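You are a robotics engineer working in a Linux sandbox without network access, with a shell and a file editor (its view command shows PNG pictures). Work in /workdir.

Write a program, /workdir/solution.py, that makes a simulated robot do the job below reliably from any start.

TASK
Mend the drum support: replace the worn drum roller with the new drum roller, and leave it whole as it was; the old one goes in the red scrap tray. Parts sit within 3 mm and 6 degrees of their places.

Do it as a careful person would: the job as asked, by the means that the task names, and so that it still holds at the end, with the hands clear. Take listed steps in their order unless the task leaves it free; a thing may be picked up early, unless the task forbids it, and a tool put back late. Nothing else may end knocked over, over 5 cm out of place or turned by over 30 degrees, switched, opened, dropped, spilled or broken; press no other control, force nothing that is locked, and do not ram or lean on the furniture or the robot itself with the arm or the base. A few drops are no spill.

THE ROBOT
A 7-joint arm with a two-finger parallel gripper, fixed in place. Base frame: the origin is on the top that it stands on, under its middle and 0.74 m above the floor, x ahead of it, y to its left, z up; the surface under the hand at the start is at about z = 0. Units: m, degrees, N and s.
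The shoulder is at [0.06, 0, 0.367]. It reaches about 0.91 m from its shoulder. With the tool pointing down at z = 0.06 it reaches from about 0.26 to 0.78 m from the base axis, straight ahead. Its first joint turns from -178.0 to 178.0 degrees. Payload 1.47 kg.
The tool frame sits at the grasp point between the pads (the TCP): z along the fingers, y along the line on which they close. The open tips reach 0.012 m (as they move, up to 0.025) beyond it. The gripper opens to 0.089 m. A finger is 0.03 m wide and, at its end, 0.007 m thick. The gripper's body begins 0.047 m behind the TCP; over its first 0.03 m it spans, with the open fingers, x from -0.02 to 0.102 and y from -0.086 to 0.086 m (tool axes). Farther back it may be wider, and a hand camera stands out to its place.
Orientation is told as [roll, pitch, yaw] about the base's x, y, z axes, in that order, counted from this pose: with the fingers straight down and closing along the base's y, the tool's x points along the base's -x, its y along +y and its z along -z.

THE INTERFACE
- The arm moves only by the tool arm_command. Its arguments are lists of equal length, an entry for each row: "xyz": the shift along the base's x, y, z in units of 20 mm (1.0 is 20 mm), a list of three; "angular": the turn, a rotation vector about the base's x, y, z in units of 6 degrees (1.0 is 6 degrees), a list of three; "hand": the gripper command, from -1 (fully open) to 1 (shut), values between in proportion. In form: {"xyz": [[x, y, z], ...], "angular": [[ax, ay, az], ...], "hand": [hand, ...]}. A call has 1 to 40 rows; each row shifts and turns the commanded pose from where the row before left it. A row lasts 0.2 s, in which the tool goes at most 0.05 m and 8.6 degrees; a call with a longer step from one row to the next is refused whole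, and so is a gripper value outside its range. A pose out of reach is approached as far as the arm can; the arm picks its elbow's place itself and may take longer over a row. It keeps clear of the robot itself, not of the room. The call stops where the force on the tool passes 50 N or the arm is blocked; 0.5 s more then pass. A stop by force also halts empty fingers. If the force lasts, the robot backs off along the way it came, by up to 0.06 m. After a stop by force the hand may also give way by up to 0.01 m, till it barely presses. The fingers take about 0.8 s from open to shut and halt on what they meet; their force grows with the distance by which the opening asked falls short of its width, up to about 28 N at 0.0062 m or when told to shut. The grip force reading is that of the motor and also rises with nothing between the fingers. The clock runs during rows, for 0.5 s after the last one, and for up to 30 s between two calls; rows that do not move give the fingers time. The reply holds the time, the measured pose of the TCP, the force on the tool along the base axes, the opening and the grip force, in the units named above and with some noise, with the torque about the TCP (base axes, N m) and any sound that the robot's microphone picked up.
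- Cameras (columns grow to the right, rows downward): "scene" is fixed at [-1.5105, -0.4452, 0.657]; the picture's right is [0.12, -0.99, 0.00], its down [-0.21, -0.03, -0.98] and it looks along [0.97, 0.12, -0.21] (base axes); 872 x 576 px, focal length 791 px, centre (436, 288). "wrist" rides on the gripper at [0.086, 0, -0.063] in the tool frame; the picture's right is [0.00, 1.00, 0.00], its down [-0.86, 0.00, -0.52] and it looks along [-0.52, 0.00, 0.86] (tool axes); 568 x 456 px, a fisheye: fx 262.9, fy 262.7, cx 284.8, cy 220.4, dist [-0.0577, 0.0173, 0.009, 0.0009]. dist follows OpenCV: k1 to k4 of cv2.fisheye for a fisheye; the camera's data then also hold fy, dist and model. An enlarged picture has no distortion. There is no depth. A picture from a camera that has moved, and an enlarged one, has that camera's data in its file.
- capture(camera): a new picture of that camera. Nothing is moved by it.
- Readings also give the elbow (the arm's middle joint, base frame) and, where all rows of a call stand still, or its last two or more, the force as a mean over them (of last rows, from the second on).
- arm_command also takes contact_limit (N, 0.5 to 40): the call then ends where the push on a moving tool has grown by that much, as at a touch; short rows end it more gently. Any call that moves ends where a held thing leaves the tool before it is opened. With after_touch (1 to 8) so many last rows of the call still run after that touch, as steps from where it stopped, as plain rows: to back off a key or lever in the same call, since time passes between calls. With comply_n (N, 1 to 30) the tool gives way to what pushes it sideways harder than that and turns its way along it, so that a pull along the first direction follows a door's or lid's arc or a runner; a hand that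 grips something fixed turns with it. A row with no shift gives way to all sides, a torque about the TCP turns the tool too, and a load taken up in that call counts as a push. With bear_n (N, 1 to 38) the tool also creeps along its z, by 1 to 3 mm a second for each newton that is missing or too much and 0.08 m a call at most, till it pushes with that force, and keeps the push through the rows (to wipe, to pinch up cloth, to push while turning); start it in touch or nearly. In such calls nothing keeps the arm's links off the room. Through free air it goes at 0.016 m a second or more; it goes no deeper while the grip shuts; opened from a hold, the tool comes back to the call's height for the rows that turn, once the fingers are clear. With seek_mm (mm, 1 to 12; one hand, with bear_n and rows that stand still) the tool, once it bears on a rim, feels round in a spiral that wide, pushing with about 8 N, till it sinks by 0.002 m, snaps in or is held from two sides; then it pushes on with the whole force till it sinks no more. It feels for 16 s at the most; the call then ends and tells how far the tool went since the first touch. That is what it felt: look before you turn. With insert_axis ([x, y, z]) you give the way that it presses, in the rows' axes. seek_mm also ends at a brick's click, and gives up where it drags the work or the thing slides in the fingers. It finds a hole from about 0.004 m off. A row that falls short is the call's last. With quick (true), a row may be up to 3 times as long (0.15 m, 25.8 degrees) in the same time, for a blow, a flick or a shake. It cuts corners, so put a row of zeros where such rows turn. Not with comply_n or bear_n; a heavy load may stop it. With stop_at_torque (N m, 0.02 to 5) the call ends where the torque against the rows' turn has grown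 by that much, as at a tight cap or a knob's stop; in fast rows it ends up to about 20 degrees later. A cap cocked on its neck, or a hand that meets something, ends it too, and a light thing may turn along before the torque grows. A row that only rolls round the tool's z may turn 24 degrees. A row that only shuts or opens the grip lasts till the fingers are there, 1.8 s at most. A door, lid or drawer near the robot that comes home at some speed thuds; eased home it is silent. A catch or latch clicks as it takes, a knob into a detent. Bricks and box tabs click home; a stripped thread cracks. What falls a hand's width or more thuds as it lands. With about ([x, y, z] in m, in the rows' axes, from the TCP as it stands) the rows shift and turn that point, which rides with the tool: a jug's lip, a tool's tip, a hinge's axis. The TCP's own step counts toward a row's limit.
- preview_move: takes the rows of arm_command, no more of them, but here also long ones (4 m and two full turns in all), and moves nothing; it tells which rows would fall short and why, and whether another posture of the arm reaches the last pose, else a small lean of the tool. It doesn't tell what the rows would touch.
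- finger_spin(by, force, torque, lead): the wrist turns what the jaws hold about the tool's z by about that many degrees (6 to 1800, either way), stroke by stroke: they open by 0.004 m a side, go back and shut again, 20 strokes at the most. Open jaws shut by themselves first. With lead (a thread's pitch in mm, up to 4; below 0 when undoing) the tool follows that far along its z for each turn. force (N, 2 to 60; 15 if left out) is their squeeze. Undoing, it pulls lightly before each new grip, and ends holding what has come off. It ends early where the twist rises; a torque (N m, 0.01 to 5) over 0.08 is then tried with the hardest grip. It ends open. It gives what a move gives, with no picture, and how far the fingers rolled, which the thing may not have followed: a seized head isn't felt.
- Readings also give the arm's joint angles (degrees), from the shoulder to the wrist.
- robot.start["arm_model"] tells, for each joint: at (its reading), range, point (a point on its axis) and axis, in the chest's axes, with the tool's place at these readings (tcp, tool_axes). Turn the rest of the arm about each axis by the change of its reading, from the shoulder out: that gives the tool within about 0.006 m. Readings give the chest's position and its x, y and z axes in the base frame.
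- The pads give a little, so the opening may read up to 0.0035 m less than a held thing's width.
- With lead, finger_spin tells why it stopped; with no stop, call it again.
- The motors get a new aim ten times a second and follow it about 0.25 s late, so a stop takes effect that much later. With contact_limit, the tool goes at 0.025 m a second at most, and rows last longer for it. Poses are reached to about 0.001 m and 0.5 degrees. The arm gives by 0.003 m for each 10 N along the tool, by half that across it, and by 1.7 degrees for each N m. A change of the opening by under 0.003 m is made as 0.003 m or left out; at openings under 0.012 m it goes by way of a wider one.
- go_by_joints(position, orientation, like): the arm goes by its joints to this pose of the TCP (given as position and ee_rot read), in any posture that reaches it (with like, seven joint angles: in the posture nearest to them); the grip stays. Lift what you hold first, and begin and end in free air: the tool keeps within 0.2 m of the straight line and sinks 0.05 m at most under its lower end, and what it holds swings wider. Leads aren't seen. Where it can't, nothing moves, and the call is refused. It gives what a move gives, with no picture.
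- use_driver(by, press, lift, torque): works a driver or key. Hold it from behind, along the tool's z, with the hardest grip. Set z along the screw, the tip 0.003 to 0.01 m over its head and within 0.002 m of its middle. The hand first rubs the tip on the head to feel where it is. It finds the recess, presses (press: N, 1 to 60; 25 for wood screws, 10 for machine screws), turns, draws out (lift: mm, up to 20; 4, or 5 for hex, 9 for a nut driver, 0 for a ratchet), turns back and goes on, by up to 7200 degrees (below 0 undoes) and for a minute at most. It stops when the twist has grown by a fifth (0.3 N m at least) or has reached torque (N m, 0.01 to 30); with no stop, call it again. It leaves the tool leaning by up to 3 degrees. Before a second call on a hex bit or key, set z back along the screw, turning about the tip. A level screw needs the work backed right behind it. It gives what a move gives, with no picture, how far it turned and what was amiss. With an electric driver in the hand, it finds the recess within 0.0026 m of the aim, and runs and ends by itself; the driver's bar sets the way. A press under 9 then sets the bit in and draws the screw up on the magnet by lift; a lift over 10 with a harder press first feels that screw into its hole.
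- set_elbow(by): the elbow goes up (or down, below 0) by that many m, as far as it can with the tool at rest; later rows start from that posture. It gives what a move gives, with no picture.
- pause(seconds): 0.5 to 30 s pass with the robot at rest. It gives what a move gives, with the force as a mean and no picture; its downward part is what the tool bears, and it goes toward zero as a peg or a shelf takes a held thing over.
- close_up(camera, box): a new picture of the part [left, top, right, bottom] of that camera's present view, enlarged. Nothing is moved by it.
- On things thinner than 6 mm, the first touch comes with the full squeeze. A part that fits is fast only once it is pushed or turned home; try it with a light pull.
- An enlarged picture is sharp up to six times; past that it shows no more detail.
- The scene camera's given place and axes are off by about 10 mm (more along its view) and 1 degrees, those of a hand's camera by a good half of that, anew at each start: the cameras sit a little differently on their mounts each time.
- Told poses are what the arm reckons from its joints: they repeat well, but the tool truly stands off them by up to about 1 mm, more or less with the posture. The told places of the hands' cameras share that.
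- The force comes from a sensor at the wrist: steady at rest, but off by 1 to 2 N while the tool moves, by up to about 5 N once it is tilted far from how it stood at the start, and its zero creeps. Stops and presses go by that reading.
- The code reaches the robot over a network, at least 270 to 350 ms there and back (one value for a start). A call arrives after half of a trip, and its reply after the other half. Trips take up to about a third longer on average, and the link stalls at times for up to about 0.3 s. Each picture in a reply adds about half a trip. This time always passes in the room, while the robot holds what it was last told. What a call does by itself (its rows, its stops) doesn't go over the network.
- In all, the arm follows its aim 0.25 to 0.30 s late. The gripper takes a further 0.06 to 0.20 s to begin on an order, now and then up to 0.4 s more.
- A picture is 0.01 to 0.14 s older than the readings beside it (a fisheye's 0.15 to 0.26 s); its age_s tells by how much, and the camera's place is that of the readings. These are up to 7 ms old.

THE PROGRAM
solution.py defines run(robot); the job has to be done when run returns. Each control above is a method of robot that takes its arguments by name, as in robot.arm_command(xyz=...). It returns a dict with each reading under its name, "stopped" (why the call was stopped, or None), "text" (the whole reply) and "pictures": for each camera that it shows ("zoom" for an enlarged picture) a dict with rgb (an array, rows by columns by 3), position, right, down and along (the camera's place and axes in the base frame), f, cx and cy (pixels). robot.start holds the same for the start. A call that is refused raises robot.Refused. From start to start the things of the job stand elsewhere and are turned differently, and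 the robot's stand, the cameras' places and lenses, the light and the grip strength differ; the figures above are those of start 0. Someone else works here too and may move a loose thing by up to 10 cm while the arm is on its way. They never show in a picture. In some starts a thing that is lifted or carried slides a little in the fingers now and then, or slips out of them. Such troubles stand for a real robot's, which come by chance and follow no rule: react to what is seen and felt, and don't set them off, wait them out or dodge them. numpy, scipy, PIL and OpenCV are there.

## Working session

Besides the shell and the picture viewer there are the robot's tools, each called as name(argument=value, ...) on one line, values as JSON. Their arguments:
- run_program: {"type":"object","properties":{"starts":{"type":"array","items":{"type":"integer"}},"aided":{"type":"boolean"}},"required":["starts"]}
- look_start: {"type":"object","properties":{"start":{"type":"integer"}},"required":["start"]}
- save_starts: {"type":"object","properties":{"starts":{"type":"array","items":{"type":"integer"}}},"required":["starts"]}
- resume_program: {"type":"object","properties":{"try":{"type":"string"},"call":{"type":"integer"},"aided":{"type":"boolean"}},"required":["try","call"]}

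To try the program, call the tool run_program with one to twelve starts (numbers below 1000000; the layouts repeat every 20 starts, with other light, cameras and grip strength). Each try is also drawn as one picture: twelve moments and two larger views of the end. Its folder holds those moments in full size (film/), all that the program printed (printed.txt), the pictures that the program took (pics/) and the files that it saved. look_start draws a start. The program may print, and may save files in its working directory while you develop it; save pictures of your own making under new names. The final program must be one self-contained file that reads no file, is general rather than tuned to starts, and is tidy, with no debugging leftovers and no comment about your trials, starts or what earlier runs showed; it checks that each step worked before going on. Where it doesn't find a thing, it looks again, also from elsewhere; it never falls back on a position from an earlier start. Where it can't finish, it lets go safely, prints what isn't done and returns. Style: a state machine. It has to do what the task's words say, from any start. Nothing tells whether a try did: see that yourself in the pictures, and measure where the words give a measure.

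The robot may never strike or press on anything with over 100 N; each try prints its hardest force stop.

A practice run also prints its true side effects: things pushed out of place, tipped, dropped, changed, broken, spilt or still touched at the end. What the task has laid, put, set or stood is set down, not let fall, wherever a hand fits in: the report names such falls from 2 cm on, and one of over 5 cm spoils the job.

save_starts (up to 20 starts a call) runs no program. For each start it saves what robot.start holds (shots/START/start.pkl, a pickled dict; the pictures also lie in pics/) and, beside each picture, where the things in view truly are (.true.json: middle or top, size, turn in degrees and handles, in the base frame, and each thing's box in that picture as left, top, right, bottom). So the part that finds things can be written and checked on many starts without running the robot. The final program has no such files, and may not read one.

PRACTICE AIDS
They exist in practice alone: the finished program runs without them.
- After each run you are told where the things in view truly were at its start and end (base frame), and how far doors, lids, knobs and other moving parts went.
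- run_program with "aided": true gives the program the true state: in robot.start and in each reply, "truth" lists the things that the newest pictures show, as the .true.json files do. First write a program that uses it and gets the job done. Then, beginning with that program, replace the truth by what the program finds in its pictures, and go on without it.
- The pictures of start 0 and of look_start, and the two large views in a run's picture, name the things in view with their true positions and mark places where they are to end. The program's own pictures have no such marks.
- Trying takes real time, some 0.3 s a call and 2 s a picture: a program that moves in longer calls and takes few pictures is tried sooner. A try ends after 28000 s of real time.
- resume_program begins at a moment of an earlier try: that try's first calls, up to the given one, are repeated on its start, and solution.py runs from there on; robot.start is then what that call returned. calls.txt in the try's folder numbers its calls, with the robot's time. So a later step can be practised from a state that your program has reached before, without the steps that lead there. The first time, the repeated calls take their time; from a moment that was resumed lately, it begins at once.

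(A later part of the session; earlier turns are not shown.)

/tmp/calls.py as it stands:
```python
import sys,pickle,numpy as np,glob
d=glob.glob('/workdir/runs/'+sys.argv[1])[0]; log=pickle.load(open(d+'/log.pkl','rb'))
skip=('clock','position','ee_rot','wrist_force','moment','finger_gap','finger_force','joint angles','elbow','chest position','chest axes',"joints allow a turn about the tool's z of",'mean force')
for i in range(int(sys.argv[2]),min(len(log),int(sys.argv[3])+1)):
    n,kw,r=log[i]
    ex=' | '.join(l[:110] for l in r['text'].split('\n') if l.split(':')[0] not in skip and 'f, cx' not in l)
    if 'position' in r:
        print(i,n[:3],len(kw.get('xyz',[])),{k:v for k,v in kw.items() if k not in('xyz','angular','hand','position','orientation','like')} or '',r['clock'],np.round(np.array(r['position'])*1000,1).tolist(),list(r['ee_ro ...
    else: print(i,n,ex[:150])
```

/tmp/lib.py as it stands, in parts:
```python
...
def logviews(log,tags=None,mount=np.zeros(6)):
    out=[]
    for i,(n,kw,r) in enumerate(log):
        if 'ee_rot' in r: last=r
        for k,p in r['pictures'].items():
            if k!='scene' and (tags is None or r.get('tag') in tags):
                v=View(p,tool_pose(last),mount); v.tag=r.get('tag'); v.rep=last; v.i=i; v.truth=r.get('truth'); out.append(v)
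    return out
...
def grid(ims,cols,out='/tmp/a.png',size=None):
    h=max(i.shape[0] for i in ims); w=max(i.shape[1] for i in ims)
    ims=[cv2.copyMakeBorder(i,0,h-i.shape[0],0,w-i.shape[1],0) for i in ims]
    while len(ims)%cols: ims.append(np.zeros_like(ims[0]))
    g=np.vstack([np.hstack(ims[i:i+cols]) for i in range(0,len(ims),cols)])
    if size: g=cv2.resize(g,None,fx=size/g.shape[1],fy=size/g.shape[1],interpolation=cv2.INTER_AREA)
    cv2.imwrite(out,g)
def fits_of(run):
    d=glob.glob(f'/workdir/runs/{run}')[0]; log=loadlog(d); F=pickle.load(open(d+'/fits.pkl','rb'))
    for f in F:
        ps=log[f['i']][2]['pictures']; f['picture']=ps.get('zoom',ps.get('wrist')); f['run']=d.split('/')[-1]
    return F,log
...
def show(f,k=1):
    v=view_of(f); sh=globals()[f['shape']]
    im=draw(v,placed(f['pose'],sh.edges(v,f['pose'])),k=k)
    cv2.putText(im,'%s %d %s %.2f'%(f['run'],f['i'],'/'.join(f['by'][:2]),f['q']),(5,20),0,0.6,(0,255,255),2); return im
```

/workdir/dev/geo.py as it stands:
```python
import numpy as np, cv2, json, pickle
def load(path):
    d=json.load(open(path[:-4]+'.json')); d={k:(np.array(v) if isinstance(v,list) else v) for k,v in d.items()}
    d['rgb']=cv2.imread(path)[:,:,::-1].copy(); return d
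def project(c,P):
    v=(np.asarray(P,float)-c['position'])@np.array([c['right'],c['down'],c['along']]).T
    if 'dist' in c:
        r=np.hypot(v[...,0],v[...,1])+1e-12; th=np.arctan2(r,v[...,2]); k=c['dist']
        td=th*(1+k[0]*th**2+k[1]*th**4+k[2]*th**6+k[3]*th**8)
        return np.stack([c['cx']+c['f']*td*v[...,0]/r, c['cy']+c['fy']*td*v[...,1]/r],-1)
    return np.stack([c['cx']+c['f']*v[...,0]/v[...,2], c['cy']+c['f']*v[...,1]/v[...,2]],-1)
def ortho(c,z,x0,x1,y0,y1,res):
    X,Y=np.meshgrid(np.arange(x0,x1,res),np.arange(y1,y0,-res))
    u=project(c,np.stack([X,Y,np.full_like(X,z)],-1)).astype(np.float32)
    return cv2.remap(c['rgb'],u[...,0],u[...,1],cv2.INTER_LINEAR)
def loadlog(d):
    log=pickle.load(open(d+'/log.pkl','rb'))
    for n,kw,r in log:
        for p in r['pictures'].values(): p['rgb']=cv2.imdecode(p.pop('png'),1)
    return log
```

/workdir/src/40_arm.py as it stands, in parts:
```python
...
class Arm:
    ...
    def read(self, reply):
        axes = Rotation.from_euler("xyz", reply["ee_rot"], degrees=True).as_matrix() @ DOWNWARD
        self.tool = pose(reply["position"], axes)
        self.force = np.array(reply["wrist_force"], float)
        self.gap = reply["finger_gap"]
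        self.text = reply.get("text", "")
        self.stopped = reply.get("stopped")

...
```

```bash
cd /workdir && cat src/50_job.py
```

```text
# ---------------------------------------------------------------- the job

CLEAR = 0.090  # fingertips and held parts cross the support at this height
LOOKOUT = 0.330  # height of the TCP for wide views
GOOD = 0.45  # the least quality of a fit that is believed
TRIES = 6  # for each step


class State(Enum):
    FIND_SUPPORT = auto()
    CALIBRATE = auto()
    NEXT_STEP = auto()
    LOCATE = auto()
    GRASP = auto()
    LIFT = auto()
    PARK = auto()
    SCRAP = auto()
    ALIGN = auto()
    INSERT = auto()
    PRESS = auto()
    CHECK = auto()
    GIVE_UP = auto()
    RETIRE = auto()


@dataclass(eq=False)
class Part:
    name: str
    shape: Shape
    axles: tuple  # which axles it sits on
    seat: float  # height of its underside there
    bite: float  # height of the fingertips over its underside in a grip
    mounted: bool = True
    pose: np.ndarray = None  # where it was last seen or put
    lost: bool = False


def lookout(point):
    """A tool pose high over the bench that has this point in the middle of the picture."""
    azimuth, radius = polar(point)
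    stand = np.clip(radius - 0.02, 0.28, 0.56)
    tilt = np.clip(heading((0.38, radius - stand - 0.086)) + 23, 0, 45)
    return pose(from_polar(azimuth, stand, LOOKOUT), hand_axes(azimuth, tilt))


def reach_tilt(point):
    """The outward tilt that the hand needs to reach this point on the bench."""
    return float(np.clip((polar(point)[1] - 0.69) / 0.0033, 0, 40))


def facing_out(yaw, point):
    """This direction or its opposite, whichever points away from the shoulder."""
    azimuth = polar(point)[0]
    return azimuth + wrap(yaw - azimuth, 180)


def upright(at, yaw):
    return pose(at, turn(z=yaw))


def caps_in(view):
    """The level places of the two caps on the support, or None."""
    best, places = 0.25, None
    for first, second in itertools.permutations(view.patches(blue, CAP.width, CAP_SEAT + 0.014), 2):
        if abs(norm(second - first) - np.ptp(AXLES)) < 0.025:
            frame = at_height(upright((first + second) / 2, heading(second - first)), 0)
            poses = poses_around(frame, spread(0.012, 0.003), spread(0.012, 0.003), yaw=spread(4, 2))
            support = view.edge_support(BRACKET.marks, poses, max(1.0, 0.002 * view.scale(frame[:3, 3]))).max()
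            if support > best:
                best, places = support, np.array([first[:2], second[:2]])
    return places


def candidates(view, shape, point, levels):
    """Rough poses of a thing that a wide view shows about this point."""
    if shape in (CAP, SPACER):
        places = view.patches(shape.colour, shape.width, shape.height / 2)
        return [at_height(pose(place), 0) for place in sorted(places, key=lambda place: norm(place - point))[:8]]
    step = 0.006 if shape.period else 0.004
    yaws = spread(shape.period / 2, np.degrees(2 * step / shape.length)) if shape.period else (0,)
    span = spread(0.2, step)
    return [guess for level in levels
            for guess in best_poses(view, shape, poses_around(pose((*point[:2], level)), span, span, yaw=yaws), step, 3)]


def hand_points(gap):
    """Points on the underside of the hand, in the tool frame."""
    tip = tip_depth(gap)
    fingers = [(x, side * (gap / 2 + out), tip - up) for x in (-0.015, 0, 0.015) for side in (-1, 1)
               for out, up in ((0, 0), (0.008, 0), (0.018, 0.025), (0.035, 0.05))]
    body = [(x, y, -0.047) for x in np.linspace(-0.02, 0.102, 7) for y in np.linspace(-0.08, 0.08, 9)]
    return np.array(fingers + body)


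class Job:
    """The state machine. Each state's method returns the next state."""

    def __init__(self, robot):
        self.robot = robot
        self.arm = Arm(robot)
        self.camera = Camera(robot, self.arm)
        near_cap = Part("cap of the roller's axle", CAP, (0,), CAP_SEAT, 0.004)
        far_cap = Part("cap of the pulley's axle", CAP, (1,), CAP_SEAT, 0.004)
        bar = Part("keeper bar", BAR, (0, 1), BAR_SEAT, 0.002)
        spacer = Part("spacer", SPACER, (0,), SPACER_SEAT, 0.002)
        worn = Part("worn roller", WORN_ROLLER, (0,), ROLLER_SEAT, 0.008)
        new = Part("new roller", NEW_ROLLER, (0,), ROLLER_SEAT, 0.0115, mounted=False, lost=True)
        self.parts = [near_cap, far_cap, bar, spacer, worn, new]
        self.steps = deque([(part, State.PARK) for part in (near_cap, far_cap, bar, spacer)] + [(worn, State.SCRAP)]
                           + [(part, State.ALIGN) for part in (new, spacer, bar, far_cap, near_cap)])
        self.part = self.goal = None  # the present step
        self.axles = None  # level places of the roller's and the pulley's axle
        self.yaw = None  # of the hand when it works on the support
        self.bench = None  # a wide view of the bench round the support
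        self.tray = None
        self.held = None  # the held part's pose in the tool frame
        self.setbacks = 0

    def run(self):
        state = State.FIND_SUPPORT
        while state:
            try:
                state = getattr(self, state.name.lower())()
            except (Setback, self.robot.Refused) as trouble:
                state = self.recover(state, trouble)

    def recover(self, state, trouble):
        """Chooses the state in which to try again."""
        print(f"{self.part.name if self.part else 'support'}, {state.name.lower()}: {trouble}")
        self.setbacks += 1
        if isinstance(trouble, Slipped):
            self.part.pose = at_height(self.arm.tool @ self.held, 0)
            self.part.mounted, self.part.lost, self.held = False, True, None
        if state is State.RETIRE:
            return None
        if state is State.GIVE_UP:
            return State.RETIRE
        if self.setbacks >= TRIES:
            return State.GIVE_UP
        if self.part is None:
            return State.FIND_SUPPORT
        return State.LOCATE if self.held is None else self.goal

    # ------------------------------------------------------------ what is where

    def support(self):
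        """The bracket's pose: x runs from the roller to the pulley."""
        return upright((*self.axles.mean(0), 0), heading(self.axles[1] - self.axles[0]))

    def seat_of(self, part):
        along = heading(self.axles[1] - self.axles[0])
        return upright((*self.axles[list(part.axles)].mean(0), part.seat), self.yaw + wrap(along - self.yaw, 180))

    def place_of(self, part):
        return self.seat_of(part) if part.mounted else part.pose

    def obstacles(self):
        """Boxes (pose, half length, half width, height) round everything known but the present part."""
        support = self.support()
        boxes = [(support, 0.125, 0.05, PLATE_TOP), (support @ pose((0, 0.047, 0)), 0.125, 0.003, 0.026),
                 (support @ pose((AXLES[1], 0, 0)), 0.027, 0.027, SPACER_SEAT)]
        boxes += [(support @ pose((x, 0, 0)), 0.006, 0.006, PIN_TOP) for x in AXLES]
        boxes += [(self.place_of(part), part.shape.length / 2, part.shape.width / 2, part.shape.height)
                  for part in self.parts if part is not self.part and not part.lost]
        if self.tray is not None:
            boxes += [(self.tray @ upright((0, 0, 0), side) @ pose((0.067, 0, 0)), 0.003, 0.07, TRAY_RIM)
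                      for side in (0, 90, 180, 270)]
        return boxes

    def clearance(self, points):
        gaps = []
        for frame, half_x, half_y, height in self.obstacles():
            x, y, z = apply(np.linalg.inv(frame), points).T
            gaps.append(np.max([np.abs(x) - half_x, np.abs(y) - half_y, z - height], 0).min())
        return min(gaps)

    def look_at(self, shape, frame, margin=0.012):
        return self.camera.zoom(apply(frame, shape.corners()), margin)

    def survey(self, point):
        """Takes a wide view of the bench about this point."""
        self.leave()
        target = lookout(point)
        self.arm.rise(LOOKOUT)
        self.arm.go(target, still=2)
        return self.camera.whole()

    def search(self, shape, about, levels, others=()):
        """Looks for a thing from ever more lookouts, and takes a close look at whatever might be it."""
        around = [about + 0.2 * turn(z=angle)[:, 0] for angle in range(0, 360, 60)]
        for point in [about, *(point for point in around if 0.2 < polar(point)[1] < 0.95)]:
            wide = self.survey(point)
            for guess in candidates(wide, shape, point, levels[:2]):
                top = wide.project(apply(guess, shape.height * UP))
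                guesses = [pose(wide.on_level(top, level + shape.height) - shape.height * UP, guess[:3, :3])
                           for level in levels]
                if any(apart(guess, other) < 0.6 * shape.width for guess in guesses for other in others
                       if abs(guess[2, 3] - other[2, 3]) < 0.03):
                    continue
                view = self.look_at(shape, guess, 0.02)
                seen, quality = max((find(view, shape, guess, 0.012, rise=0.002) for guess in guesses),
                                    key=lambda found: found[1])
                note('search', shape.width, seen, quality)
                if quality > GOOD:
                    return seen
        raise Setback("it was not found")

    def find_part(self, part):
        others = [self.place_of(other) for other in self.parts
                  if other is not part and other.shape.width == part.shape.width and not other.lost]
        if part.shape is SPACER:
            others.append(pose((*self.axles[1], SPACER_SEAT)))
        about = apply(self.support(), (-0.3, 0, 0)) if part.pose is None else part.pose[:3, 3]
        part.pose = self.search(part.shape, about, (0.002, part.seat, PLATE_TOP, STEP_TOP), others)
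        part.lost = False

    def find_bracket(self):
        """Finds the support again after it has been moved."""
        self.bench = self.survey(self.support()[:3, 3])
        span = spread(0.13, 0.005)
        guess = best_poses(self.bench, BRACKET, poses_around(self.support(), span, span, yaw=spread(45, 2.25)), 0.005)[0]
        seen, quality = find(self.look_at(BRACKET, guess), BRACKET, guess, 0.006, rise=0.0003, swing=3)
        note('bracket', 0, seen, quality)
        if quality < GOOD / 2:
            raise Setback("the support was not found")
        self.axles = apply(seen, [(x, 0, 0) for x in AXLES])[:, :2]
        self.yaw = facing_out(heading(seen[:, 0]), seen[:3, 3])

    def free_spot(self):
        """A bare place within easy reach on the bench in front of the support, with room for the fingers."""
        support, shape = self.support(), self.part.shape

        def tint(points):
            colours = self.bench.colours(self.bench.project(points)) + 4
            return np.log(colours[:, [0, 2]] / colours[:, 1:2])

        bare = np.median(tint(apply(support, oblong(0.14, 0.08, 0)[:, 0])), 0)
        footprint = poses_around(pose(), spread(shape.length / 2 + 0.016, 0.008), spread(shape.width / 2 + 0.032, 0.008))
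        spots = poses_around(support, spread(0.2, 0.015), np.arange(-0.12, -0.3, -0.015))
        for spot in sorted(spots, key=lambda spot: apart(spot, self.seat_of(self.part))):
            points = apply(spot, footprint[:, :3, 3])
            if (all(0.22 < polar(point)[1] < 0.75 for point in points[::5]) and 0.28 < polar(spot[:3, 3])[1] < 0.68
                    and self.clearance(points) > 0.003 and np.mean(norm(tint(points) - bare) < 0.3) > 0.9):
                return upright(spot[:3, 3], self.yaw)
        raise Setback("there is no free place on the bench")

    # ------------------------------------------------------------ handling

    def lowest(self, tool):
        """Height of the lowest point of the fingers and of what they hold."""
        points = hand_points(self.arm.gap)
        if self.held is not None:
            points = np.concatenate([points, apply(self.held, self.part.shape.corners())])
        return apply(tool, points)[:, 2].min()

    def raised(self, tool, z):
        """This tool pose, lifted until nothing hangs lower than z."""
        return shifted(tool, max(0.0, z - self.lowest(tool)) * UP)

    def leave(self):
        """Goes straight up to where the hand may cross the support."""
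        self.arm.rise(self.raised(self.arm.aim, CLEAR)[2, 3])

    def travel(self, target):
        """Goes up, across and down to a pose, and comes to rest there."""
        self.leave()
        over = self.raised(target, CLEAR)
        if self.arm.aim[2, 3] > LOOKOUT - 0.05:
            self.arm.go(at_height(over, self.arm.aim[2, 3]))
        elif apart(over, self.arm.aim) > 0.003 and over[2, 3] > target[2, 3] + 0.003:
            self.arm.go(over)
        self.arm.go(target, still=2)

    def holding_at(self, place):
        """The tool pose that brings the held part to this place."""
        return place @ np.linalg.inv(self.held)

    def opening(self):
        return self.part.shape.width + 0.022

    def grip_pose(self, yaw, tilt):
        """A tilted hand takes the part near the low corners of its fingertips."""
        axes, aside = hand_axes(yaw, tilt), 0.011 * np.clip(tilt / 15, -1, 1)
        bite = self.part.bite + (0.015 - abs(aside)) * abs(np.sin(np.radians(tilt)))
        point = self.part.pose[:3, 3] + max(bite, bite - self.part.pose[2, 3]) * UP
        return pose(point - axes @ (-aside, 0, tip_depth(self.part.shape.width)), axes)

    def choose_grip(self):
        """The handiest yaw and tilt that the arm can reach and that leave the hand room."""
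        part, place = self.part, self.part.pose[:3, 3]
        azimuth, tilt = polar(place)[0], reach_tilt(place)
        if self.goal is State.SCRAP:
            tilt = max(tilt, reach_tilt(self.tray[:3, 3]) - 7)
        wanted = azimuth if part.shape is NEW_ROLLER or reach_tilt(place) else self.yaw
        yaws = heading(part.pose[:, 0]) + np.array([0, 180]) if part.shape.period else wanted + spread(96, 12)

        def cost(grip):
            room = self.clearance(apply(self.grip_pose(*grip), hand_points(self.opening())))
            return abs(wrap(grip[0] - wanted)) / 40 + abs(grip[1] - tilt) / 8 + 2000 * max(0.0, 0.002 - room)

        grips = [(yaw, tilt + extra) for yaw in yaws for extra in (0, 8, -10, -20) if abs(wrap(yaw - azimuth)) < 130]
        for grip in sorted(grips, key=cost)[:30]:
            if self.arm.reaches(self.raised(self.grip_pose(*grip), CLEAR), self.grip_pose(*grip)):
                return grip
        raise Setback("it is out of reach")

    def gauge(self):
        """Measures how the part sits between the fingers."""
        shape, believed = self.part.shape, self.arm.tool @ self.held
        view = self.look_at(shape, believed, 0.008)
        slack = np.array([0.002, 0.0005, 0.002, 0.5, 3, 0.5 if shape.period else 0])
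        pitches = spread(20, 2 if shape.period else 5)
        poses = poses_around(believed, spread(0.015, 0.0015), z=spread(0.012, 0.0015), pitch=pitches)
        fits = [fit(view, shape, guess, slack) for guess in (believed, *best_poses(view, shape, poses, 0.0015))]
        seen, quality = fits[1] if fits[1][1] > fits[0][1] + 0.05 else fits[0]
        note('gauge', self.part.name, np.linalg.inv(believed) @ seen, quality, fits[0][1], fits[1][1])
        if quality < 0.3:
            raise Setback("it cannot be made out between the fingers")
        self.held = np.linalg.inv(self.arm.tool) @ seen

    def short_of(self, z):
        return (self.arm.tool @ self.held)[2, 3] - z

    def set_down(self, place):
        """Lowers the held part until it rests at this place, and lets go."""
        self.gauge()
        self.arm.move(self.holding_at(shifted(place, 0.008 * UP)), 0.005, contact_limit=4)
        touched = self.arm.stopped or self.arm.feel(self.holding_at(shifted(place, -0.005 * UP)), 3)
        note('down', self.part.name, self.short_of(place[2, 3]), touched)
        if not touched or self.short_of(place[2, 3]) > 0.004:
            raise Setback("it did not come to rest where it should")
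        self.part.pose = at_height(self.arm.tool @ self.held, place[2, 3])
        self.release()

    def release(self):
        self.held = None
        self.arm.set_gap(self.part.shape.width + 0.012)

    def hover_over(self, tool, place):
        """The pose over a grip from which the part is in full view."""
        top = place[2, 3] + self.part.shape.height + 0.012
        on_support = np.all(np.abs(apply(np.linalg.inv(self.support()), place[:3, 3])[:2]) < (0.14, 0.07))
        return self.raised(tool, max(top, CLEAR if on_support else 0.04))

    # ------------------------------------------------------------ states

    def find_support(self):
        self.axles = caps_in(self.camera.first) if not self.setbacks else None
        self.arm.rise(0.42)
        for azimuth, radius in itertools.product((0, 40, -40, 80, -80), (0.45, 0.7)):
            if self.axles is not None:
                break
            self.arm.swing(at_height(lookout(from_polar(azimuth, radius, 0)), 0.38))
            self.axles = caps_in(self.camera.whole())
        if self.axles is None:
            raise Setback("it was not found")
        return State.CALIBRATE

    def calibrate(self):
        """Sights the caps from several sides, to learn how the camera sits and where the axles stand."""
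        middle = self.support()[:3, 3]
        self.arm.swing(at_height(lookout(middle), 0.36))
        self.bench = self.survey(middle)
        axles = caps_in(self.bench)
        if axles is None:
            raise Setback("it is no longer where it was seen")
        self.axles = axles
        support = self.support()
        self.yaw = facing_out(heading(support[:, 0]), support[:3, 3])
        views = []
        for swing, back, z in ((0, 0.03, 0.25), (70, 0, 0.2), (-70, 0, 0.2), (0, 0, 0.17)):
            axes = hand_axes(self.yaw + swing)
            self.arm.go(pose(apply(support, (0, 0, z)) - back * axes[:, 0], axes), still=2)
            views.append(self.camera.zoom(np.column_stack([self.axles, [0.075] * 2]), 0.035))
        for span, step, rise, least in ((0.027, 0.0015, 0.008, 0), (0.005, 0.001, 0.003, 0.3), (0.002, 0.001, 0.002, GOOD)):
            found = [(view, axle, *find(view, CAP, pose((*self.axles[axle], CAP_SEAT)), span, step, rise))
                     for view in views for axle in (0, 1)]
            sightings = [(view, axle, cap) for view, axle, cap, quality in found if quality > least]
            if len(sightings) < 6:
                raise Setback("the caps cannot be made out")
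            self.axles, error = self.camera.calibrate(sightings, self.axles)
            note('cal', self.camera.first.mount, self.axles, error, [quality for *_, quality in found])
            for view in (self.bench, *views):
                view.remount(self.camera.first.mount)
        if error > 0.001:
            raise Setback("the sightings of the caps do not agree")
        # The worn roller is browner than the cream pulley.
        rims = [apply(self.support(), [(x + along, across, 0.038) for along in spread(0.008, 0.002)
                                       for across in (-0.021, 0.021)]) for x in AXLES]
        tones = [np.median(brown(*(views[0].colours(views[0].project(rim)) + 4).T)) for rim in rims]
        note('tones', tones)
        if tones[1] > tones[0]:
            self.axles = self.axles[::-1].copy()
        return State.NEXT_STEP

    def next_step(self):
        if not self.steps:
            print("The roller is replaced.")
            return State.RETIRE
        (self.part, self.goal), self.setbacks = self.steps[0], 0
        return State.LOCATE

    def locate(self):
        """Brings the open hand over the part, by what a close look shows."""
        part = self.part
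        self.leave()
        self.arm.set_gap(self.opening())
        if self.goal is State.SCRAP and self.tray is None:
            self.tray = self.search(TRAY, apply(self.support(), (0.28, 0, 0)), (0,))
        if part.lost:
            self.find_part(part)
        part.pose = self.place_of(part)
        self.grip = self.choose_grip()
        self.travel(self.hover_over(self.grip_pose(*self.grip), part.pose))
        for _ in range(3):
            seen, quality = find(self.look_at(part.shape, part.pose), part.shape, part.pose, 0.012, rise=0.0015)
            note('locate', part.name, np.linalg.inv(part.pose) @ seen, quality)
            if quality < GOOD:
                break
            shift, part.pose = apart(seen, part.pose), seen
            if part.shape.period:
                self.grip = (self.grip[0] + wrap(heading(seen[:, 0]) - self.grip[0], 180), self.grip[1])
            self.arm.go(self.hover_over(self.grip_pose(*self.grip), seen), still=2 * (shift > 0.004))
            if shift <= 0.004:
                return State.GRASP
        if part.mounted and self.setbacks < 2:
            self.find_bracket()
        else:
            part.mounted, part.lost = False, True
        raise Setback("it is not where it was expected")

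    def grasp(self):
        part = self.part
        if self.arm.feel(self.grip_pose(*self.grip), 6, 0.004):
            raise Setback("the fingers met something on their way down")
        self.arm.set_gap(0)
        note('grasp', part.name, self.arm.gap, self.arm.force)
        if abs(self.arm.gap - part.shape.width) > 0.004:
            self.arm.set_gap(self.opening())
            raise Setback("the fingers did not close on it")
        self.arm.held_width = part.shape.width
        self.held = np.linalg.inv(self.arm.tool) @ upright(part.pose[:3, 3], heading(self.arm.tool[:, 1]) + 90)
        self.held[1, 3] = 0
        return State.LIFT

    def lift(self):
        """Draws the part straight up. The support is loose, so what sits tight is freed by a short tug."""
        start = self.arm.aim
        for tug in (0.012, 0.016, 0.02):
            self.arm.go(shifted(start, tug * UP), still=2)
            note('tug', self.part.name, self.arm.force, self.arm.text.count('pop'))
            if self.arm.force[2] > -6:
                break
            self.arm.move(start, 0.003)
        else:
            self.release()
            raise Setback("it does not come off")
        azimuth, radius = polar(start[:3, 3])
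        if radius < 0.28 and not self.part.mounted:  # come out from under the robot's stand first
            self.arm.go(pose(from_polar(azimuth, 0.29, start[2, 3] + 0.02), start[:3, :3]))
        self.part.mounted = False
        self.leave()
        return self.goal

    def park(self):
        spot = self.free_spot()
        self.travel(self.holding_at(shifted(spot, 0.03 * UP)))
        self.set_down(spot)
        return State.CHECK

    def scrap(self):
        """Sets the worn roller down in the tray, off its middle where the arm's reach asks for that."""
        for _ in range(3):
            azimuth, radius = polar(self.tray[:3, 3])
            radius += np.clip(np.clip(radius, 0.24, 0.68) - radius, -0.022, 0.022)
            place = upright(from_polar(azimuth, radius, TRAY_FLOOR), azimuth)
            self.travel(self.holding_at(upright(from_polar(azimuth, max(radius, 0.23), 0.11), azimuth)))
            seen, quality = find(self.look_at(TRAY, self.tray), TRAY, self.tray, 0.02, 0.002, 0.0005)
            note('tray', 0, np.linalg.inv(self.tray) @ seen, quality)
            if quality > GOOD / 2 and apart(seen, self.tray) < 0.005:
                self.arm.go(self.holding_at(at_height(place, TRAY_RIM + 0.01)), still=2)
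                self.set_down(place)
                return State.CHECK
            self.tray = seen if quality > GOOD else self.search(TRAY, self.tray[:3, 3], (0,))
        raise Setback("the tray is not where it was seen")

    def align(self):
        """Sights the pins past the held part, and brings the part just over them."""
        part = self.part
        for axle in part.axles:
            long = part.shape is BAR
            tool = self.holding_at(at_height(self.seat_of(part), 0.12 if long else CLEAR))
            eye, ray = apply(tool, self.camera.place_in_tool()), tool[:3, :3] @ (-0.2, 0.3 * long, 1)
            aimed = eye + ray * (PIN_TOP - eye[2]) / ray[2]
            self.travel(shifted(tool, (*self.axles[axle] - aimed[:2], 0)))
            guess = pose((*self.axles[axle], 0))
            view = self.camera.zoom(apply(guess, [PIN_TOP * UP]))
            seen, quality = find(view, PIN, guess, 0.008, 0.0005, 0.0002)
            note('pin', part.name, np.linalg.inv(guess) @ seen, quality)
            if quality < GOOD:
                self.find_bracket()
                raise Setback("the axle is not where it was expected")
            self.axles[axle] = seen[:2, 3]
        self.travel(self.holding_at(at_height(self.seat_of(part), CLEAR)))
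        self.gauge()
        return State.INSERT

    def insert(self):
        """Lowers the part onto its seat, feeling for the hole where it catches."""
        part, seat = self.part, self.seat_of(self.part)
        play = 0.003 if part.shape is CAP else 0.002
        self.arm.go(self.holding_at(at_height(seat, PIN_TOP + 0.006)))
        stops = [z for z in (PIN_TOP + 0.003, STEP_TOP + 0.004, STEP_TOP + 0.002) if z > part.seat + 0.004]
        for z in [*stops, part.seat - 0.004]:
            touched = self.arm.feel(self.holding_at(at_height(seat, z)), 4)
            note('insert', part.name, z, touched, self.short_of(part.seat), (self.arm.tool @ self.held - seat)[:2, 3], self.arm.force)
            if touched and self.short_of(part.seat) > play:
                self.arm.follow([self.arm.aim] * 3, bear_n=6, seek_mm=3, insert_axis=[0, 0, -1])
                note('seek', part.name, self.short_of(part.seat), (self.arm.tool @ self.held - seat)[:2, 3], self.arm.force, self.arm.text.split('\n')[0], self.arm.stopped)
            if touched:
                break
        if not touched or self.short_of(part.seat) > play:
            raise Setback("it does not go down to its seat")
        part.mounted = True
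        if part.shape is CAP:
            return State.PRESS
        self.release()
        return State.CHECK

    def press(self):
        """Presses a cap home: in the grip, and with the shut fingers on its top if that is not enough."""
        self.arm.feel(shifted(self.arm.aim, -0.012 * UP), 20, 0.001)
        snapped = "snap" in self.arm.text
        note('press', self.part.name, snapped, self.short_of(self.part.seat), self.arm.force)
        self.release()
        if not snapped:
            self.arm.go(self.raised(self.arm.aim, CLEAR + 0.005))
            self.arm.set_gap(0)
            self.arm.feel(shifted(self.arm.aim, -0.028 * UP), 38, 0.001)
            snapped = "snap" in self.arm.text
            note('press2', self.part.name, snapped, self.arm.force)
        if not snapped:
            raise Setback("it did not snap home")
        return State.CHECK

    def check(self):
        """Looks whether the part stands where it was put."""
        part, place = self.part, self.place_of(self.part)
        self.arm.go(self.hover_over(self.arm.aim, place), still=2)
        seen, quality = find(self.look_at(part.shape, place), part.shape, place, 0.009, rise=0.0015)
        note('check', part.name, np.linalg.inv(place) @ seen, quality)
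        if quality < GOOD or norm((seen - place)[:3, 3]) > (0.003 if part.mounted else 0.012):
            part.pose, part.mounted, part.lost = place, False, True
            raise Setback("it is not where it was put")
        part.pose = seen
        self.steps.popleft()
        return State.NEXT_STEP

    def give_up(self):
        if self.held is not None:
            spot = self.free_spot()
            self.travel(self.holding_at(shifted(spot, 0.03 * UP)))
            self.arm.feel(self.holding_at(shifted(spot, -0.01 * UP)), 3)
            self.release()
        return State.RETIRE

    def retire(self):
        """Takes the hand clear and tells what is left to do."""
        verbs = {State.PARK: "take off", State.SCRAP: "scrap", State.ALIGN: "fit"}
        for part, goal in self.steps:
            print(f"Not done: {verbs[goal]} the {part.name}")
        self.arm.rise(0.25)


def run(robot):
    Job(robot).run()
```

```bash
cd /workdir && cat runs/010_start30/notes.txt | cut -c1-200; ls runs/010_start30/pics | head -60 | tr '\n' ' '
```

```text
13 cal [0.0002, 0.0027, 0.0019, 0.1446, 0.5529, 0.3507] [[0.4389, 0.3235], [0.3202, 0.2318]] 8.029e-05 [0.9595, 0.9793, 0.8421, 0.9737, 0.9396, 0.9611, 0.9444, 1.0]
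13 cal [0.0002, 0.0026, 0.0019, 0.135, 0.5495, 0.308] [[0.4388, 0.3235], [0.3202, 0.2318]] 7.369e-05 [0.9595, 0.9794, 0.8289, 0.9868, 0.9533, 0.9851, 0.9444, 1.0]
13 cal [0.0002, 0.0026, 0.0019, 0.1324, 0.5486, 0.3083] [[0.4388, 0.3235], [0.3202, 0.2318]] 7.313e-05 [0.9595, 0.9793, 0.8289, 0.9868, 0.953, 0.9741, 0.9444, 1.0]
13 tones [1.2158, 0.8451]
17 locate cap of the roller's axle [0.4, 0.2, 0.9] [0.0, 0.0, -0.0] 0.7981
20 grasp cap of the roller's axle 0.0256 [1.5, -1.8, 0.7]
21 tug cap of the roller's axle [0.1, 0.4, 0.2] 1
24 !! cap of the roller's axle, park: it slipped out of the fingers
30 search 0.026 [720.7, 72.4, 44.0] [0.0, 0.0, 0.0] 1
33 !! cap of the roller's axle, locate: the arm was stopped: stopped in row 6: the force on the tool passed its limit at 74 N (the readings are from after the stop); the commanded pose is now the meas
36 !! cap of the roller's axle, locate: the arm was stopped: stopped in row 3: the force on the tool passed its limit at 75 N (the readings are from after the stop); the commanded pose is now the meas
39 !! cap of the roller's axle, locate: the arm was stopped: stopped in row 3: the force on the tool passed its limit at 61 N (the readings are from after the stop); the commanded pose is now the meas
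42 !! cap of the roller's axle, locate: the arm was stopped: stopped in row 3: the force on the tool passed its limit at 62 N (the readings are from after the stop); the commanded pose is now the meas
45 !! cap of the roller's axle, locate: the arm was stopped: stopped in row 3: the force on the tool passed its limit at 65 N (the readings are from after the stop); the commanded pose is now the meas
45 !! Not done: take off the cap of the roller's axle
45 !! Not done: take off the cap of the pulley's axle
45 !! Not done: take off the keeper bar
45 !! Not done: take off the spacer
45 !! Not done: scrap the worn roller
45 !! Not done: fit the new roller
45 !! Not done: fit the spacer
45 !! Not done: fit the keeper bar
45 !! Not done: fit the cap of the pulley's axle
45 !! Not done: fit the cap of the roller's axle
000_scene.json 000_scene.png 000_wrist.json 000_wrist.png 005_wrist.json 005_wrist.png 007_zoom.json 007_zoom.png 010_zoom.json 010_zoom.png 013_zoom.json 013_zoom.png 015_zoom.json 015_zoom.png 020_zoom.json 020_zoom.png 035_wrist.json 035_wrist.png 036_zoom.json 036_zoom.png 
```

View /workdir/runs/010_start30/film.png

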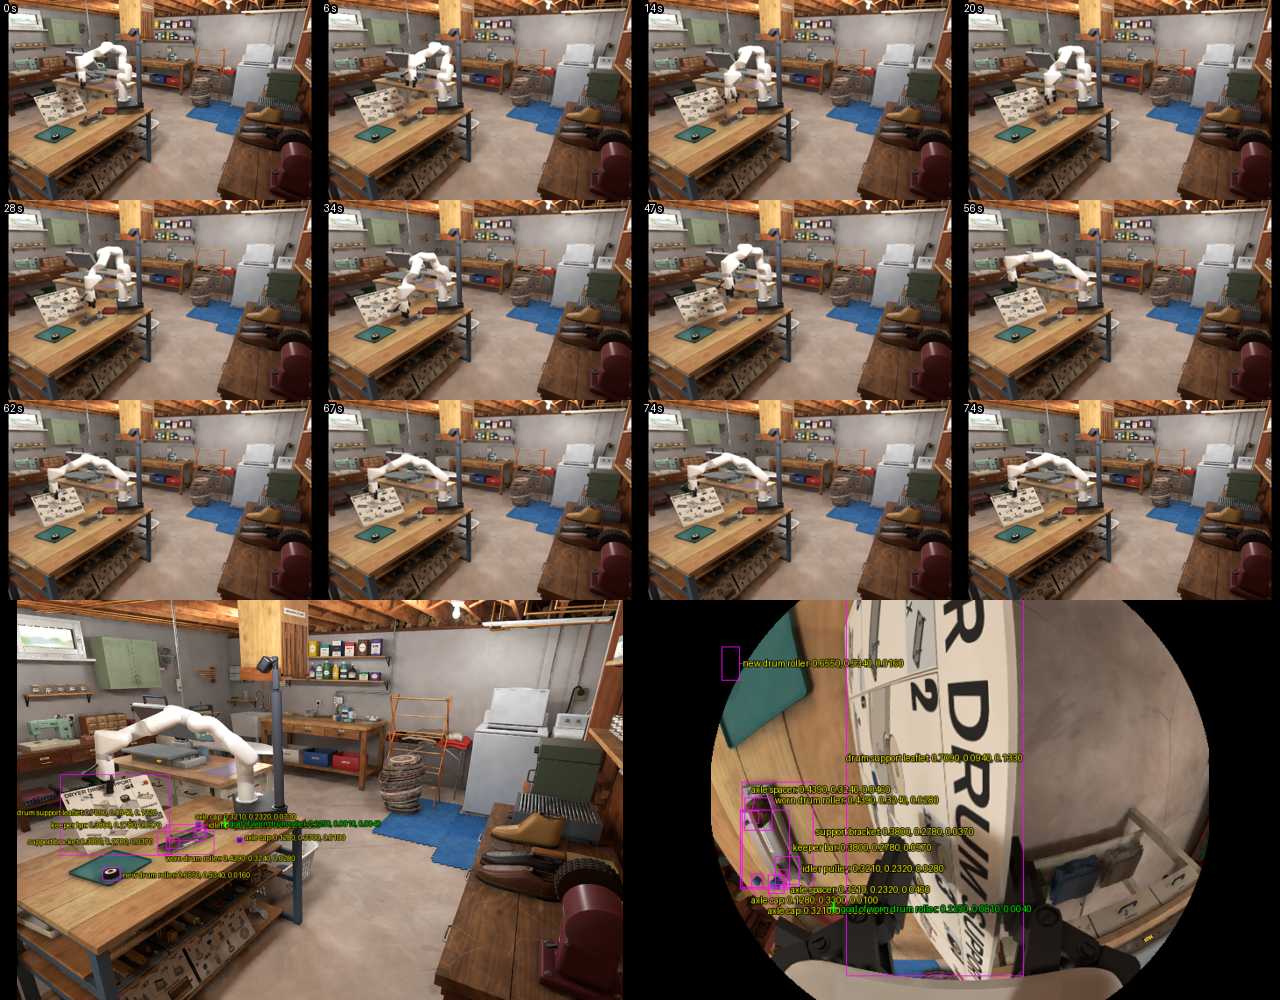

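```bash
cd /workdir && cat > /tmp/t.py <<'E'
exec(open('/tmp/lib.py').read())
F,log=fits_of('010_start30')
ims=[]
vs=logviews(log)
w=[v for v in vs if v.dist is not None]
ims.append(w[-1].picture['rgb'][:,:,::-1].copy())
for f in F:
    if f['by'][1] in('<genexpr>','search') or 'search' in f['by']:
        print(f['i'],f['pose'][:3,3],f['q'])
best=max([f for f in F if f['i']==F[-1]['i']],key=lambda f:f['q'])
ims.append(show(best))
grid(ims,2,size=1300)
E
python /tmp/t.py; python /tmp/calls.py 010_start30 20 33 | cut -c1-260
```

```text
29 [0.75433283 0.03385867 0.00929784] 0.361237428127191
29 [0.72073852 0.07235307 0.04395626] 1.0
29 [0.72485678 0.06759096 0.03953261] 0.9743589743589743
29 [0.7217164  0.07120416 0.04289954] 1.0
20 arm 3  37.3 [438.9, 324.3, 103.0] [0.0, -0.2, -142.2] F [0.1, 0.4, 0.2] gap 0.0256 27.6  heard: pop
21 arm 1  38.4 [438.5, 324.5, 118.1] [0.0, -0.2, -142.2] F [-0.1, 0.5, 0.2] gap 0.0256 28.1  
22 arm 4  40.1 [366.0, 417.9, 117.5] [0.1, -0.2, -142.3] F [0.3, 0.1, 0.4] gap 0.0256 2.4  
23 arm 4  41.1 [365.5, 418.4, 110.6] [0.0, -0.2, -142.2] F [-0.1, 0.4, 0.2] gap 0.0 17.3  stopped in row 1: the held thing left the tool; the commanded pose is now the measured one
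24 arm 1  42.2 [365.5, 418.4, 114.3] [0.0, -0.2, -142.2] F [-0.2, 0.1, 0.0] gap 0.0 16.9  
25 arm 1  43.9 [365.6, 418.5, 114.1] [0.0, -0.2, -142.2] F [0.0, 0.3, 0.1] gap 0.0479 0.0  
26 arm 7  47.0 [365.4, 418.8, 329.0] [0.0, -0.3, -142.2] F [0.0, 0.4, 0.5] gap 0.0479 0.0  
27 arm 5  49.8 [354.1, 402.0, 330.2] [0.2, 13.5, -126.2] F [0.2, 0.3, 0.3] gap 0.0479 0.0  
28 capture taken
29 close_up 
30 preview_move every row is in reach
31 arm 17  56.1 [720.0, 71.9, 331.0] [-0.5, 0.0, -141.8] F [-0.3, 0.2, 0.2] gap 0.0479 0.1  
32 arm 9  58.2 [725.1, 74.3, 218.4] [0.3, 0.5, -142.2] F [-0.7, 0.4, 2.8] gap 0.0482 0.0  stops so far: 1, the hardest at 74 N | stopped in row 6: the force on the tool passed its limit at 74 N (the readings are from after the stop); the c
33 arm 1  59.8 [725.2, 74.3, 218.4] [0.5, 0.6, -142.2] F [-0.8, 0.1, 3.3] gap 0.0482 0.1  stops so far: 1, the hardest at 74 N
```

View /tmp/a.png

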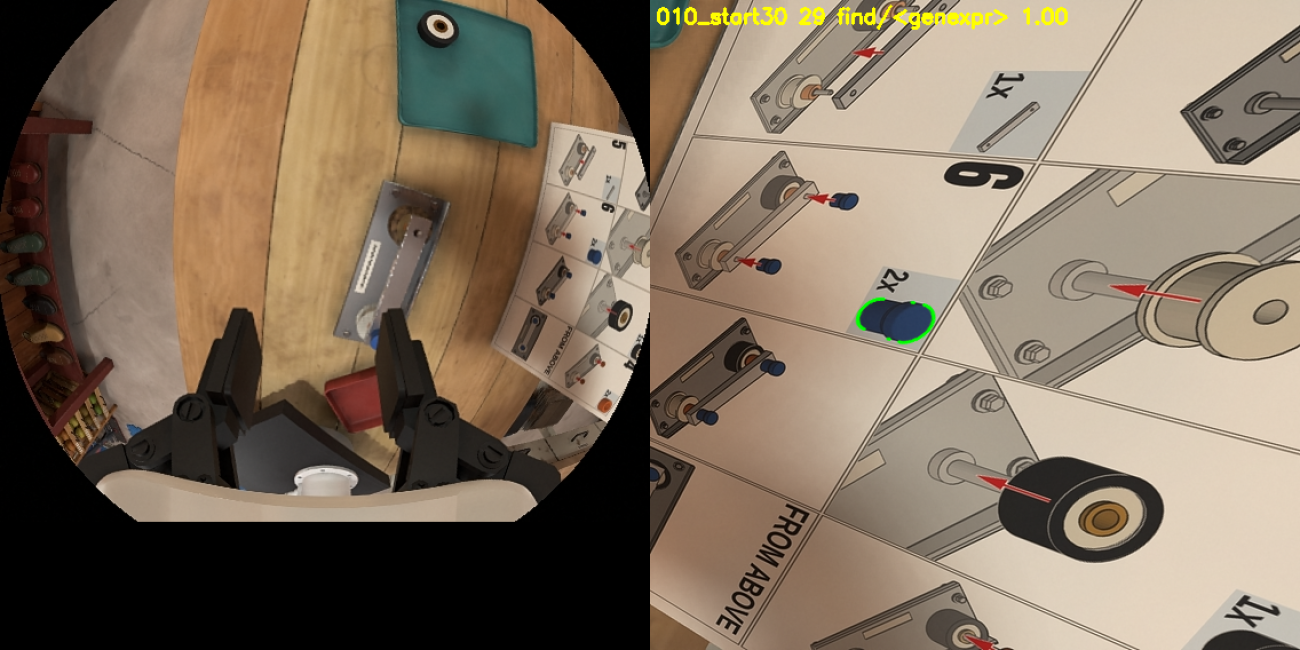

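```bash
cd /workdir && for r in runs/009_start* runs/010_start*; do echo "== $r"; grep -h -E '!!|search|press|tug.*(-[0-9]{2}|-[6-9])\.' $r/notes.txt | grep -v 'Not done' | cut -c1-170 | head -24; done | head -190
```

```text
== runs/009_start0
90 search 0.14 [639.6, 260.2, 3.1] [0.0, 0.0, -2.0] 0.8389
114 search 0.058 [11.1, 244.1, 9.7] [0.0, 0.0, 0.0] 0.9083
202 press cap of the pulley's axle False 0.001641 [-0.9, -0.4, 1.9]
206 press2 cap of the pulley's axle True [-1.4, -0.8, 2.5]
226 press cap of the roller's axle False 0.002015 [0.0, 0.3, 0.2]
230 press2 cap of the roller's axle True [-0.6, -0.5, 2.0]
232 !! The roller is replaced.
== runs/009_start2
90 search 0.14 [192.8, -209.5, -4.0] [0.0, 0.0, -7.9] 0.8462
114 search 0.058 [833.2, -180.8, 9.0] [0.0, 0.0, 0.0] 0.6556
200 press cap of the pulley's axle True 0.0006409 [-0.2, -0.4, -1.9]
221 press cap of the roller's axle False 0.001708 [0.1, 0.1, 0.8]
225 press2 cap of the roller's axle True [-2.0, 0.9, 3.1]
227 !! The roller is replaced.
== runs/010_start21
100 search 0.14 [65.9, -207.3, 0.8] [0.0, 0.0, 41.1] 0.839
124 search 0.058 [488.9, -614.9, 9.5] [0.0, 0.0, 0.0] 0.9658
208 press cap of the pulley's axle False 0.001117 [0.5, 1.3, 3.3]
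212 press2 cap of the pulley's axle True [-0.2, 1.5, 2.2]
232 press cap of the roller's axle True -5.798e-05 [0.9, 0.2, 1.0]
235 !! The roller is replaced.
== runs/010_start23
21 tug cap of the roller's axle [3.5, 2.4, -11.8] 0
92 search 0.14 [283.8, -9.5, 1.8] [0.0, 0.0, 38.9] 0.8478
116 search 0.058 [682.6, 417.6, 9.6] [0.0, 0.0, 0.0] 0.8827
126 !! new roller, align: it slipped out of the fingers
131 search 0.058 [625.6, 304.8, 7.2] [0.0, 0.0, 0.0] 0.7597
203 !! cap of the pulley's axle, locate: it is not where it was expected
209 search 0.026 [253.1, 173.5, 2.1] [0.0, 0.0, 0.0] 0.9714
228 press cap of the pulley's axle False 0.001689 [-0.2, 0.2, 1.6]
232 press2 cap of the pulley's axle True [-1.1, -0.1, 2.2]
252 press cap of the roller's axle False 0.001826 [-0.9, 0.0, 1.5]
256 press2 cap of the roller's axle True [-1.6, -0.2, 2.1]
258 !! The roller is replaced.
== runs/010_start24
21 tug cap of the roller's axle [2.5, 2.8, -12.2] 0
92 search 0.14 [253.0, 23.3, 2.0] [0.0, 0.0, -26.4] 0.8077
107 search 0.14 [253.9, 24.4, 0.2] [0.0, 0.0, -26.4] 0.6637
123 search 0.058 [681.6, 482.2, 9.8] [0.0, 0.0, 0.0] 0.8699
127 !! new roller, locate: it is not where it was expected
133 search 0.058 [723.5, 406.7, 10.3] [0.0, 0.0, 0.0] 0.8562
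217 press cap of the pulley's axle True 8.371e-05 [0.5, -0.6, 0.5]
238 press cap of the roller's axle False 0.001666 [-0.1, -0.9, 1.2]
242 press2 cap of the roller's axle True [-11.8, -9.5, 29.3]
244 !! cap of the roller's axle, check: it is not where it was put
249 search 0.026 [510.5, 324.4, 64.1] [0.0, 0.0, 0.0] 0.9865
257 tug cap of the roller's axle [2.8, 2.4, -12.3] 0
259 tug cap of the roller's axle [-1.6, -2.5, -14.8] 0
261 tug cap of the roller's axle [-1.9, -2.8, -15.8] 0
263 !! cap of the roller's axle, lift: it does not come off
274 tug cap of the roller's axle [2.3, 2.4, -12.4] 0
276 tug cap of the roller's axle [-1.9, -2.2, -15.1] 0
278 tug cap of the roller's axle [-2.0, -2.7, -15.8] 0
280 !! cap of the roller's axle, lift: it does not come off
289 tug cap of the roller's axle [2.5, 2.7, -12.4] 0
291 tug cap of the roller's axle [-1.7, -2.4, -15.2] 0
293 tug cap of the roller's axle [-1.6, -2.8, -15.6] 0
295 !! cap of the roller's axle, lift: it does not come off
306 tug cap of the roller's axle [2.4, 2.3, -12.6] 0
== runs/010_start25
90 search 0.14 [655.8, 269.3, -3.7] [0.0, 0.0, 27.7] 0.8921
114 search 0.058 [8.6, 243.4, 9.2] [0.0, 0.0, 0.0] 0.922
171 !! keeper bar, lift: it slipped out of the fingers
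176 search 0.028 [408.1, 35.3, 0.2] [0.0, 0.0, 13.0] 0.9444
215 press cap of the pulley's axle True 0.0004758 [0.3, -0.7, 0.6]
237 press cap of the roller's axle False 0.001556 [-0.7, -1.4, 3.4]
241 press2 cap of the roller's axle True [-0.7, -0.7, 1.7]
243 !! The roller is replaced.
== runs/010_start26
59 !! keeper bar, park: it slipped out of the fingers
64 search 0.028 [509.7, -163.5, 0.4] [0.0, 0.0, -10.3] 0.9365
77 !! keeper bar, park: it did not come to rest where it should
81 !! keeper bar, park: it did not come to rest where it should
85 !! keeper bar, park: it did not come to rest where it should
89 !! keeper bar, park: it did not come to rest where it should
93 !! keeper bar, park: it did not come to rest where it should
== runs/010_start27
90 search 0.14 [243.3, -42.9, 2.6] [0.0, 0.0, -31.2] 0.8327
105 search 0.14 [240.4, -43.9, -5.1] [0.0, 0.0, -31.2] 0.5823
121 search 0.058 [646.9, 393.9, 7.4] [0.0, 0.0, 0.0] 0.7963
207 press cap of the pulley's axle False 0.001705 [0.5, 2.1, 1.6]
211 press2 cap of the pulley's axle True [-0.2, -0.6, 2.8]
231 press cap of the roller's axle False 0.002132 [0.4, -0.5, 1.6]
235 press2 cap of the roller's axle True [-0.1, -1.3, 3.5]
237 !! The roller is replaced.
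== runs/010_start28
90 search 0.14 [704.3, 263.2, 4.2] [0.0, 0.0, -3.9] 0.6668
118 search 0.058 [103.1, 242.8, 9.2] [0.0, 0.0, 0.0] 0.9385
206 press cap of the pulley's axle False 0.001591 [-0.7, -0.3, 1.2]
210 press2 cap of the pulley's axle True [-13.1, -6.2, 29.6]
212 !! cap of the pulley's axle, check: it is not where it was put
217 search 0.026 [554.8, 215.3, 64.7] [0.0, 0.0, 0.0] 0.9865
225 tug cap of the pulley's axle [-2.9, -0.7, -14.0] 0
227 tug cap of the pulley's axle [-3.4, 0.7, -15.0] 0
229 tug cap of the pulley's axle [-3.3, -0.3, -15.1] 0
231 !! cap of the pulley's axle, lift: it does not come off
242 tug cap of the pulley's axle [-3.1, 0.0, -14.5] 0
244 tug cap of the pulley's axle [-4.1, 0.4, -14.7] 0
246 tug cap of the pulley's axle [-3.2, 0.4, -14.7] 0
248 !! cap of the pulley's axle, lift: it does not come off
257 tug cap of the pulley's axle [-1.5, -0.9, -13.7] 0
259 tug cap of the pulley's axle [-3.4, 0.1, -14.7] 0
261 tug cap of the pulley's axle [-3.5, 0.6, -15.1] 0
263 !! cap of the pulley's axle, lift: it does not come off
272 tug cap of the pulley's axle [-3.2, -0.4, -14.3] 0
274 tug cap of the pulley's axle [-3.3, 0.3, -14.8] 0
276 tug cap of the pulley's axle [-3.5, 0.7, -14.8] 0
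278 !! cap of the pulley's axle, lift: it does not come off
287 tug cap of the pulley's axle [-3.1, -0.3, -13.9] 0
289 tug cap of the pulley's axle [-3.2, 0.5, -14.5] 0
== runs/010_start29
90 search 0.14 [634.5, 249.3, -4.4] [0.0, 0.0, -6.6] 0.8636
114 search 0.058 [14.2, 243.8, 8.8] [0.0, 0.0, 0.0] 0.8902
203 press cap of the pulley's axle False 0.001645 [-0.9, -0.5, 2.2]
207 press2 cap of the pulley's axle True [-1.4, -0.7, 3.8]
227 press cap of the roller's axle False 0.001964 [-0.1, 0.2, 0.0]
231 press2 cap of the roller's axle True [-0.8, -0.5, 2.8]
233 !! The roller is replaced.
== runs/010_start30
24 !! cap of the roller's axle, park: it slipped out of the fingers
30 search 0.026 [720.7, 72.4, 44.0] [0.0, 0.0, 0.0] 1
33 !! cap of the roller's axle, locate: the arm was stopped: stopped in row 6: the force on the tool passed its limit at 74 N (the readings are from after the stop); the 
36 !! cap of the roller's axle, locate: the arm was stopped: stopped in row 3: the force on the tool passed its limit at 75 N (the readings are from after the stop); the 
39 !! cap of the roller's axle, locate: the arm was stopped: stopped in row 3: the force on the tool passed its limit at 61 N (the readings are from after the stop); the 
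42 !! cap of the roller's axle, locate: the arm was stopped: stopped in row 3: the force on the tool passed its limit at 62 N (the readings are from after the stop); the 
45 !! cap of the roller's axle, locate: the arm was stopped: stopped in row 3: the force on the tool passed its limit at 65 N (the readings are from after the stop); the 
== runs/010_start31
58 !! keeper bar, lift: it slipped out of the fingers
63 search 0.028 [454.6, -130.7, 0.4] [0.0, 0.0, -35.7] 0.9888
104 search 0.14 [268.7, -51.4, -0.2] [0.0, 0.0, -2.2] 0.7115
130 search 0.058 [838.0, -37.2, 10.3] [0.0, 0.0, 0.0] 0.6637
179 !! keeper bar, locate: it is not where it was expected
185 search 0.028 [635.1, 191.0, -0.6] [0.0, 0.0, -36.6] 0.8492
195 !! keeper bar, align: it slipped out of the fingers
200 search 0.028 [613.1, 119.8, -0.6] [0.0, 0.0, -34.0] 0.8651
239 press cap of the pulley's axle True 0.0003535 [-0.4, 0.4, 0.0]
261 press cap of the roller's axle True 0.0001782 [1.7, 0.1, -1.6]
264 !! The roller is replaced.
```

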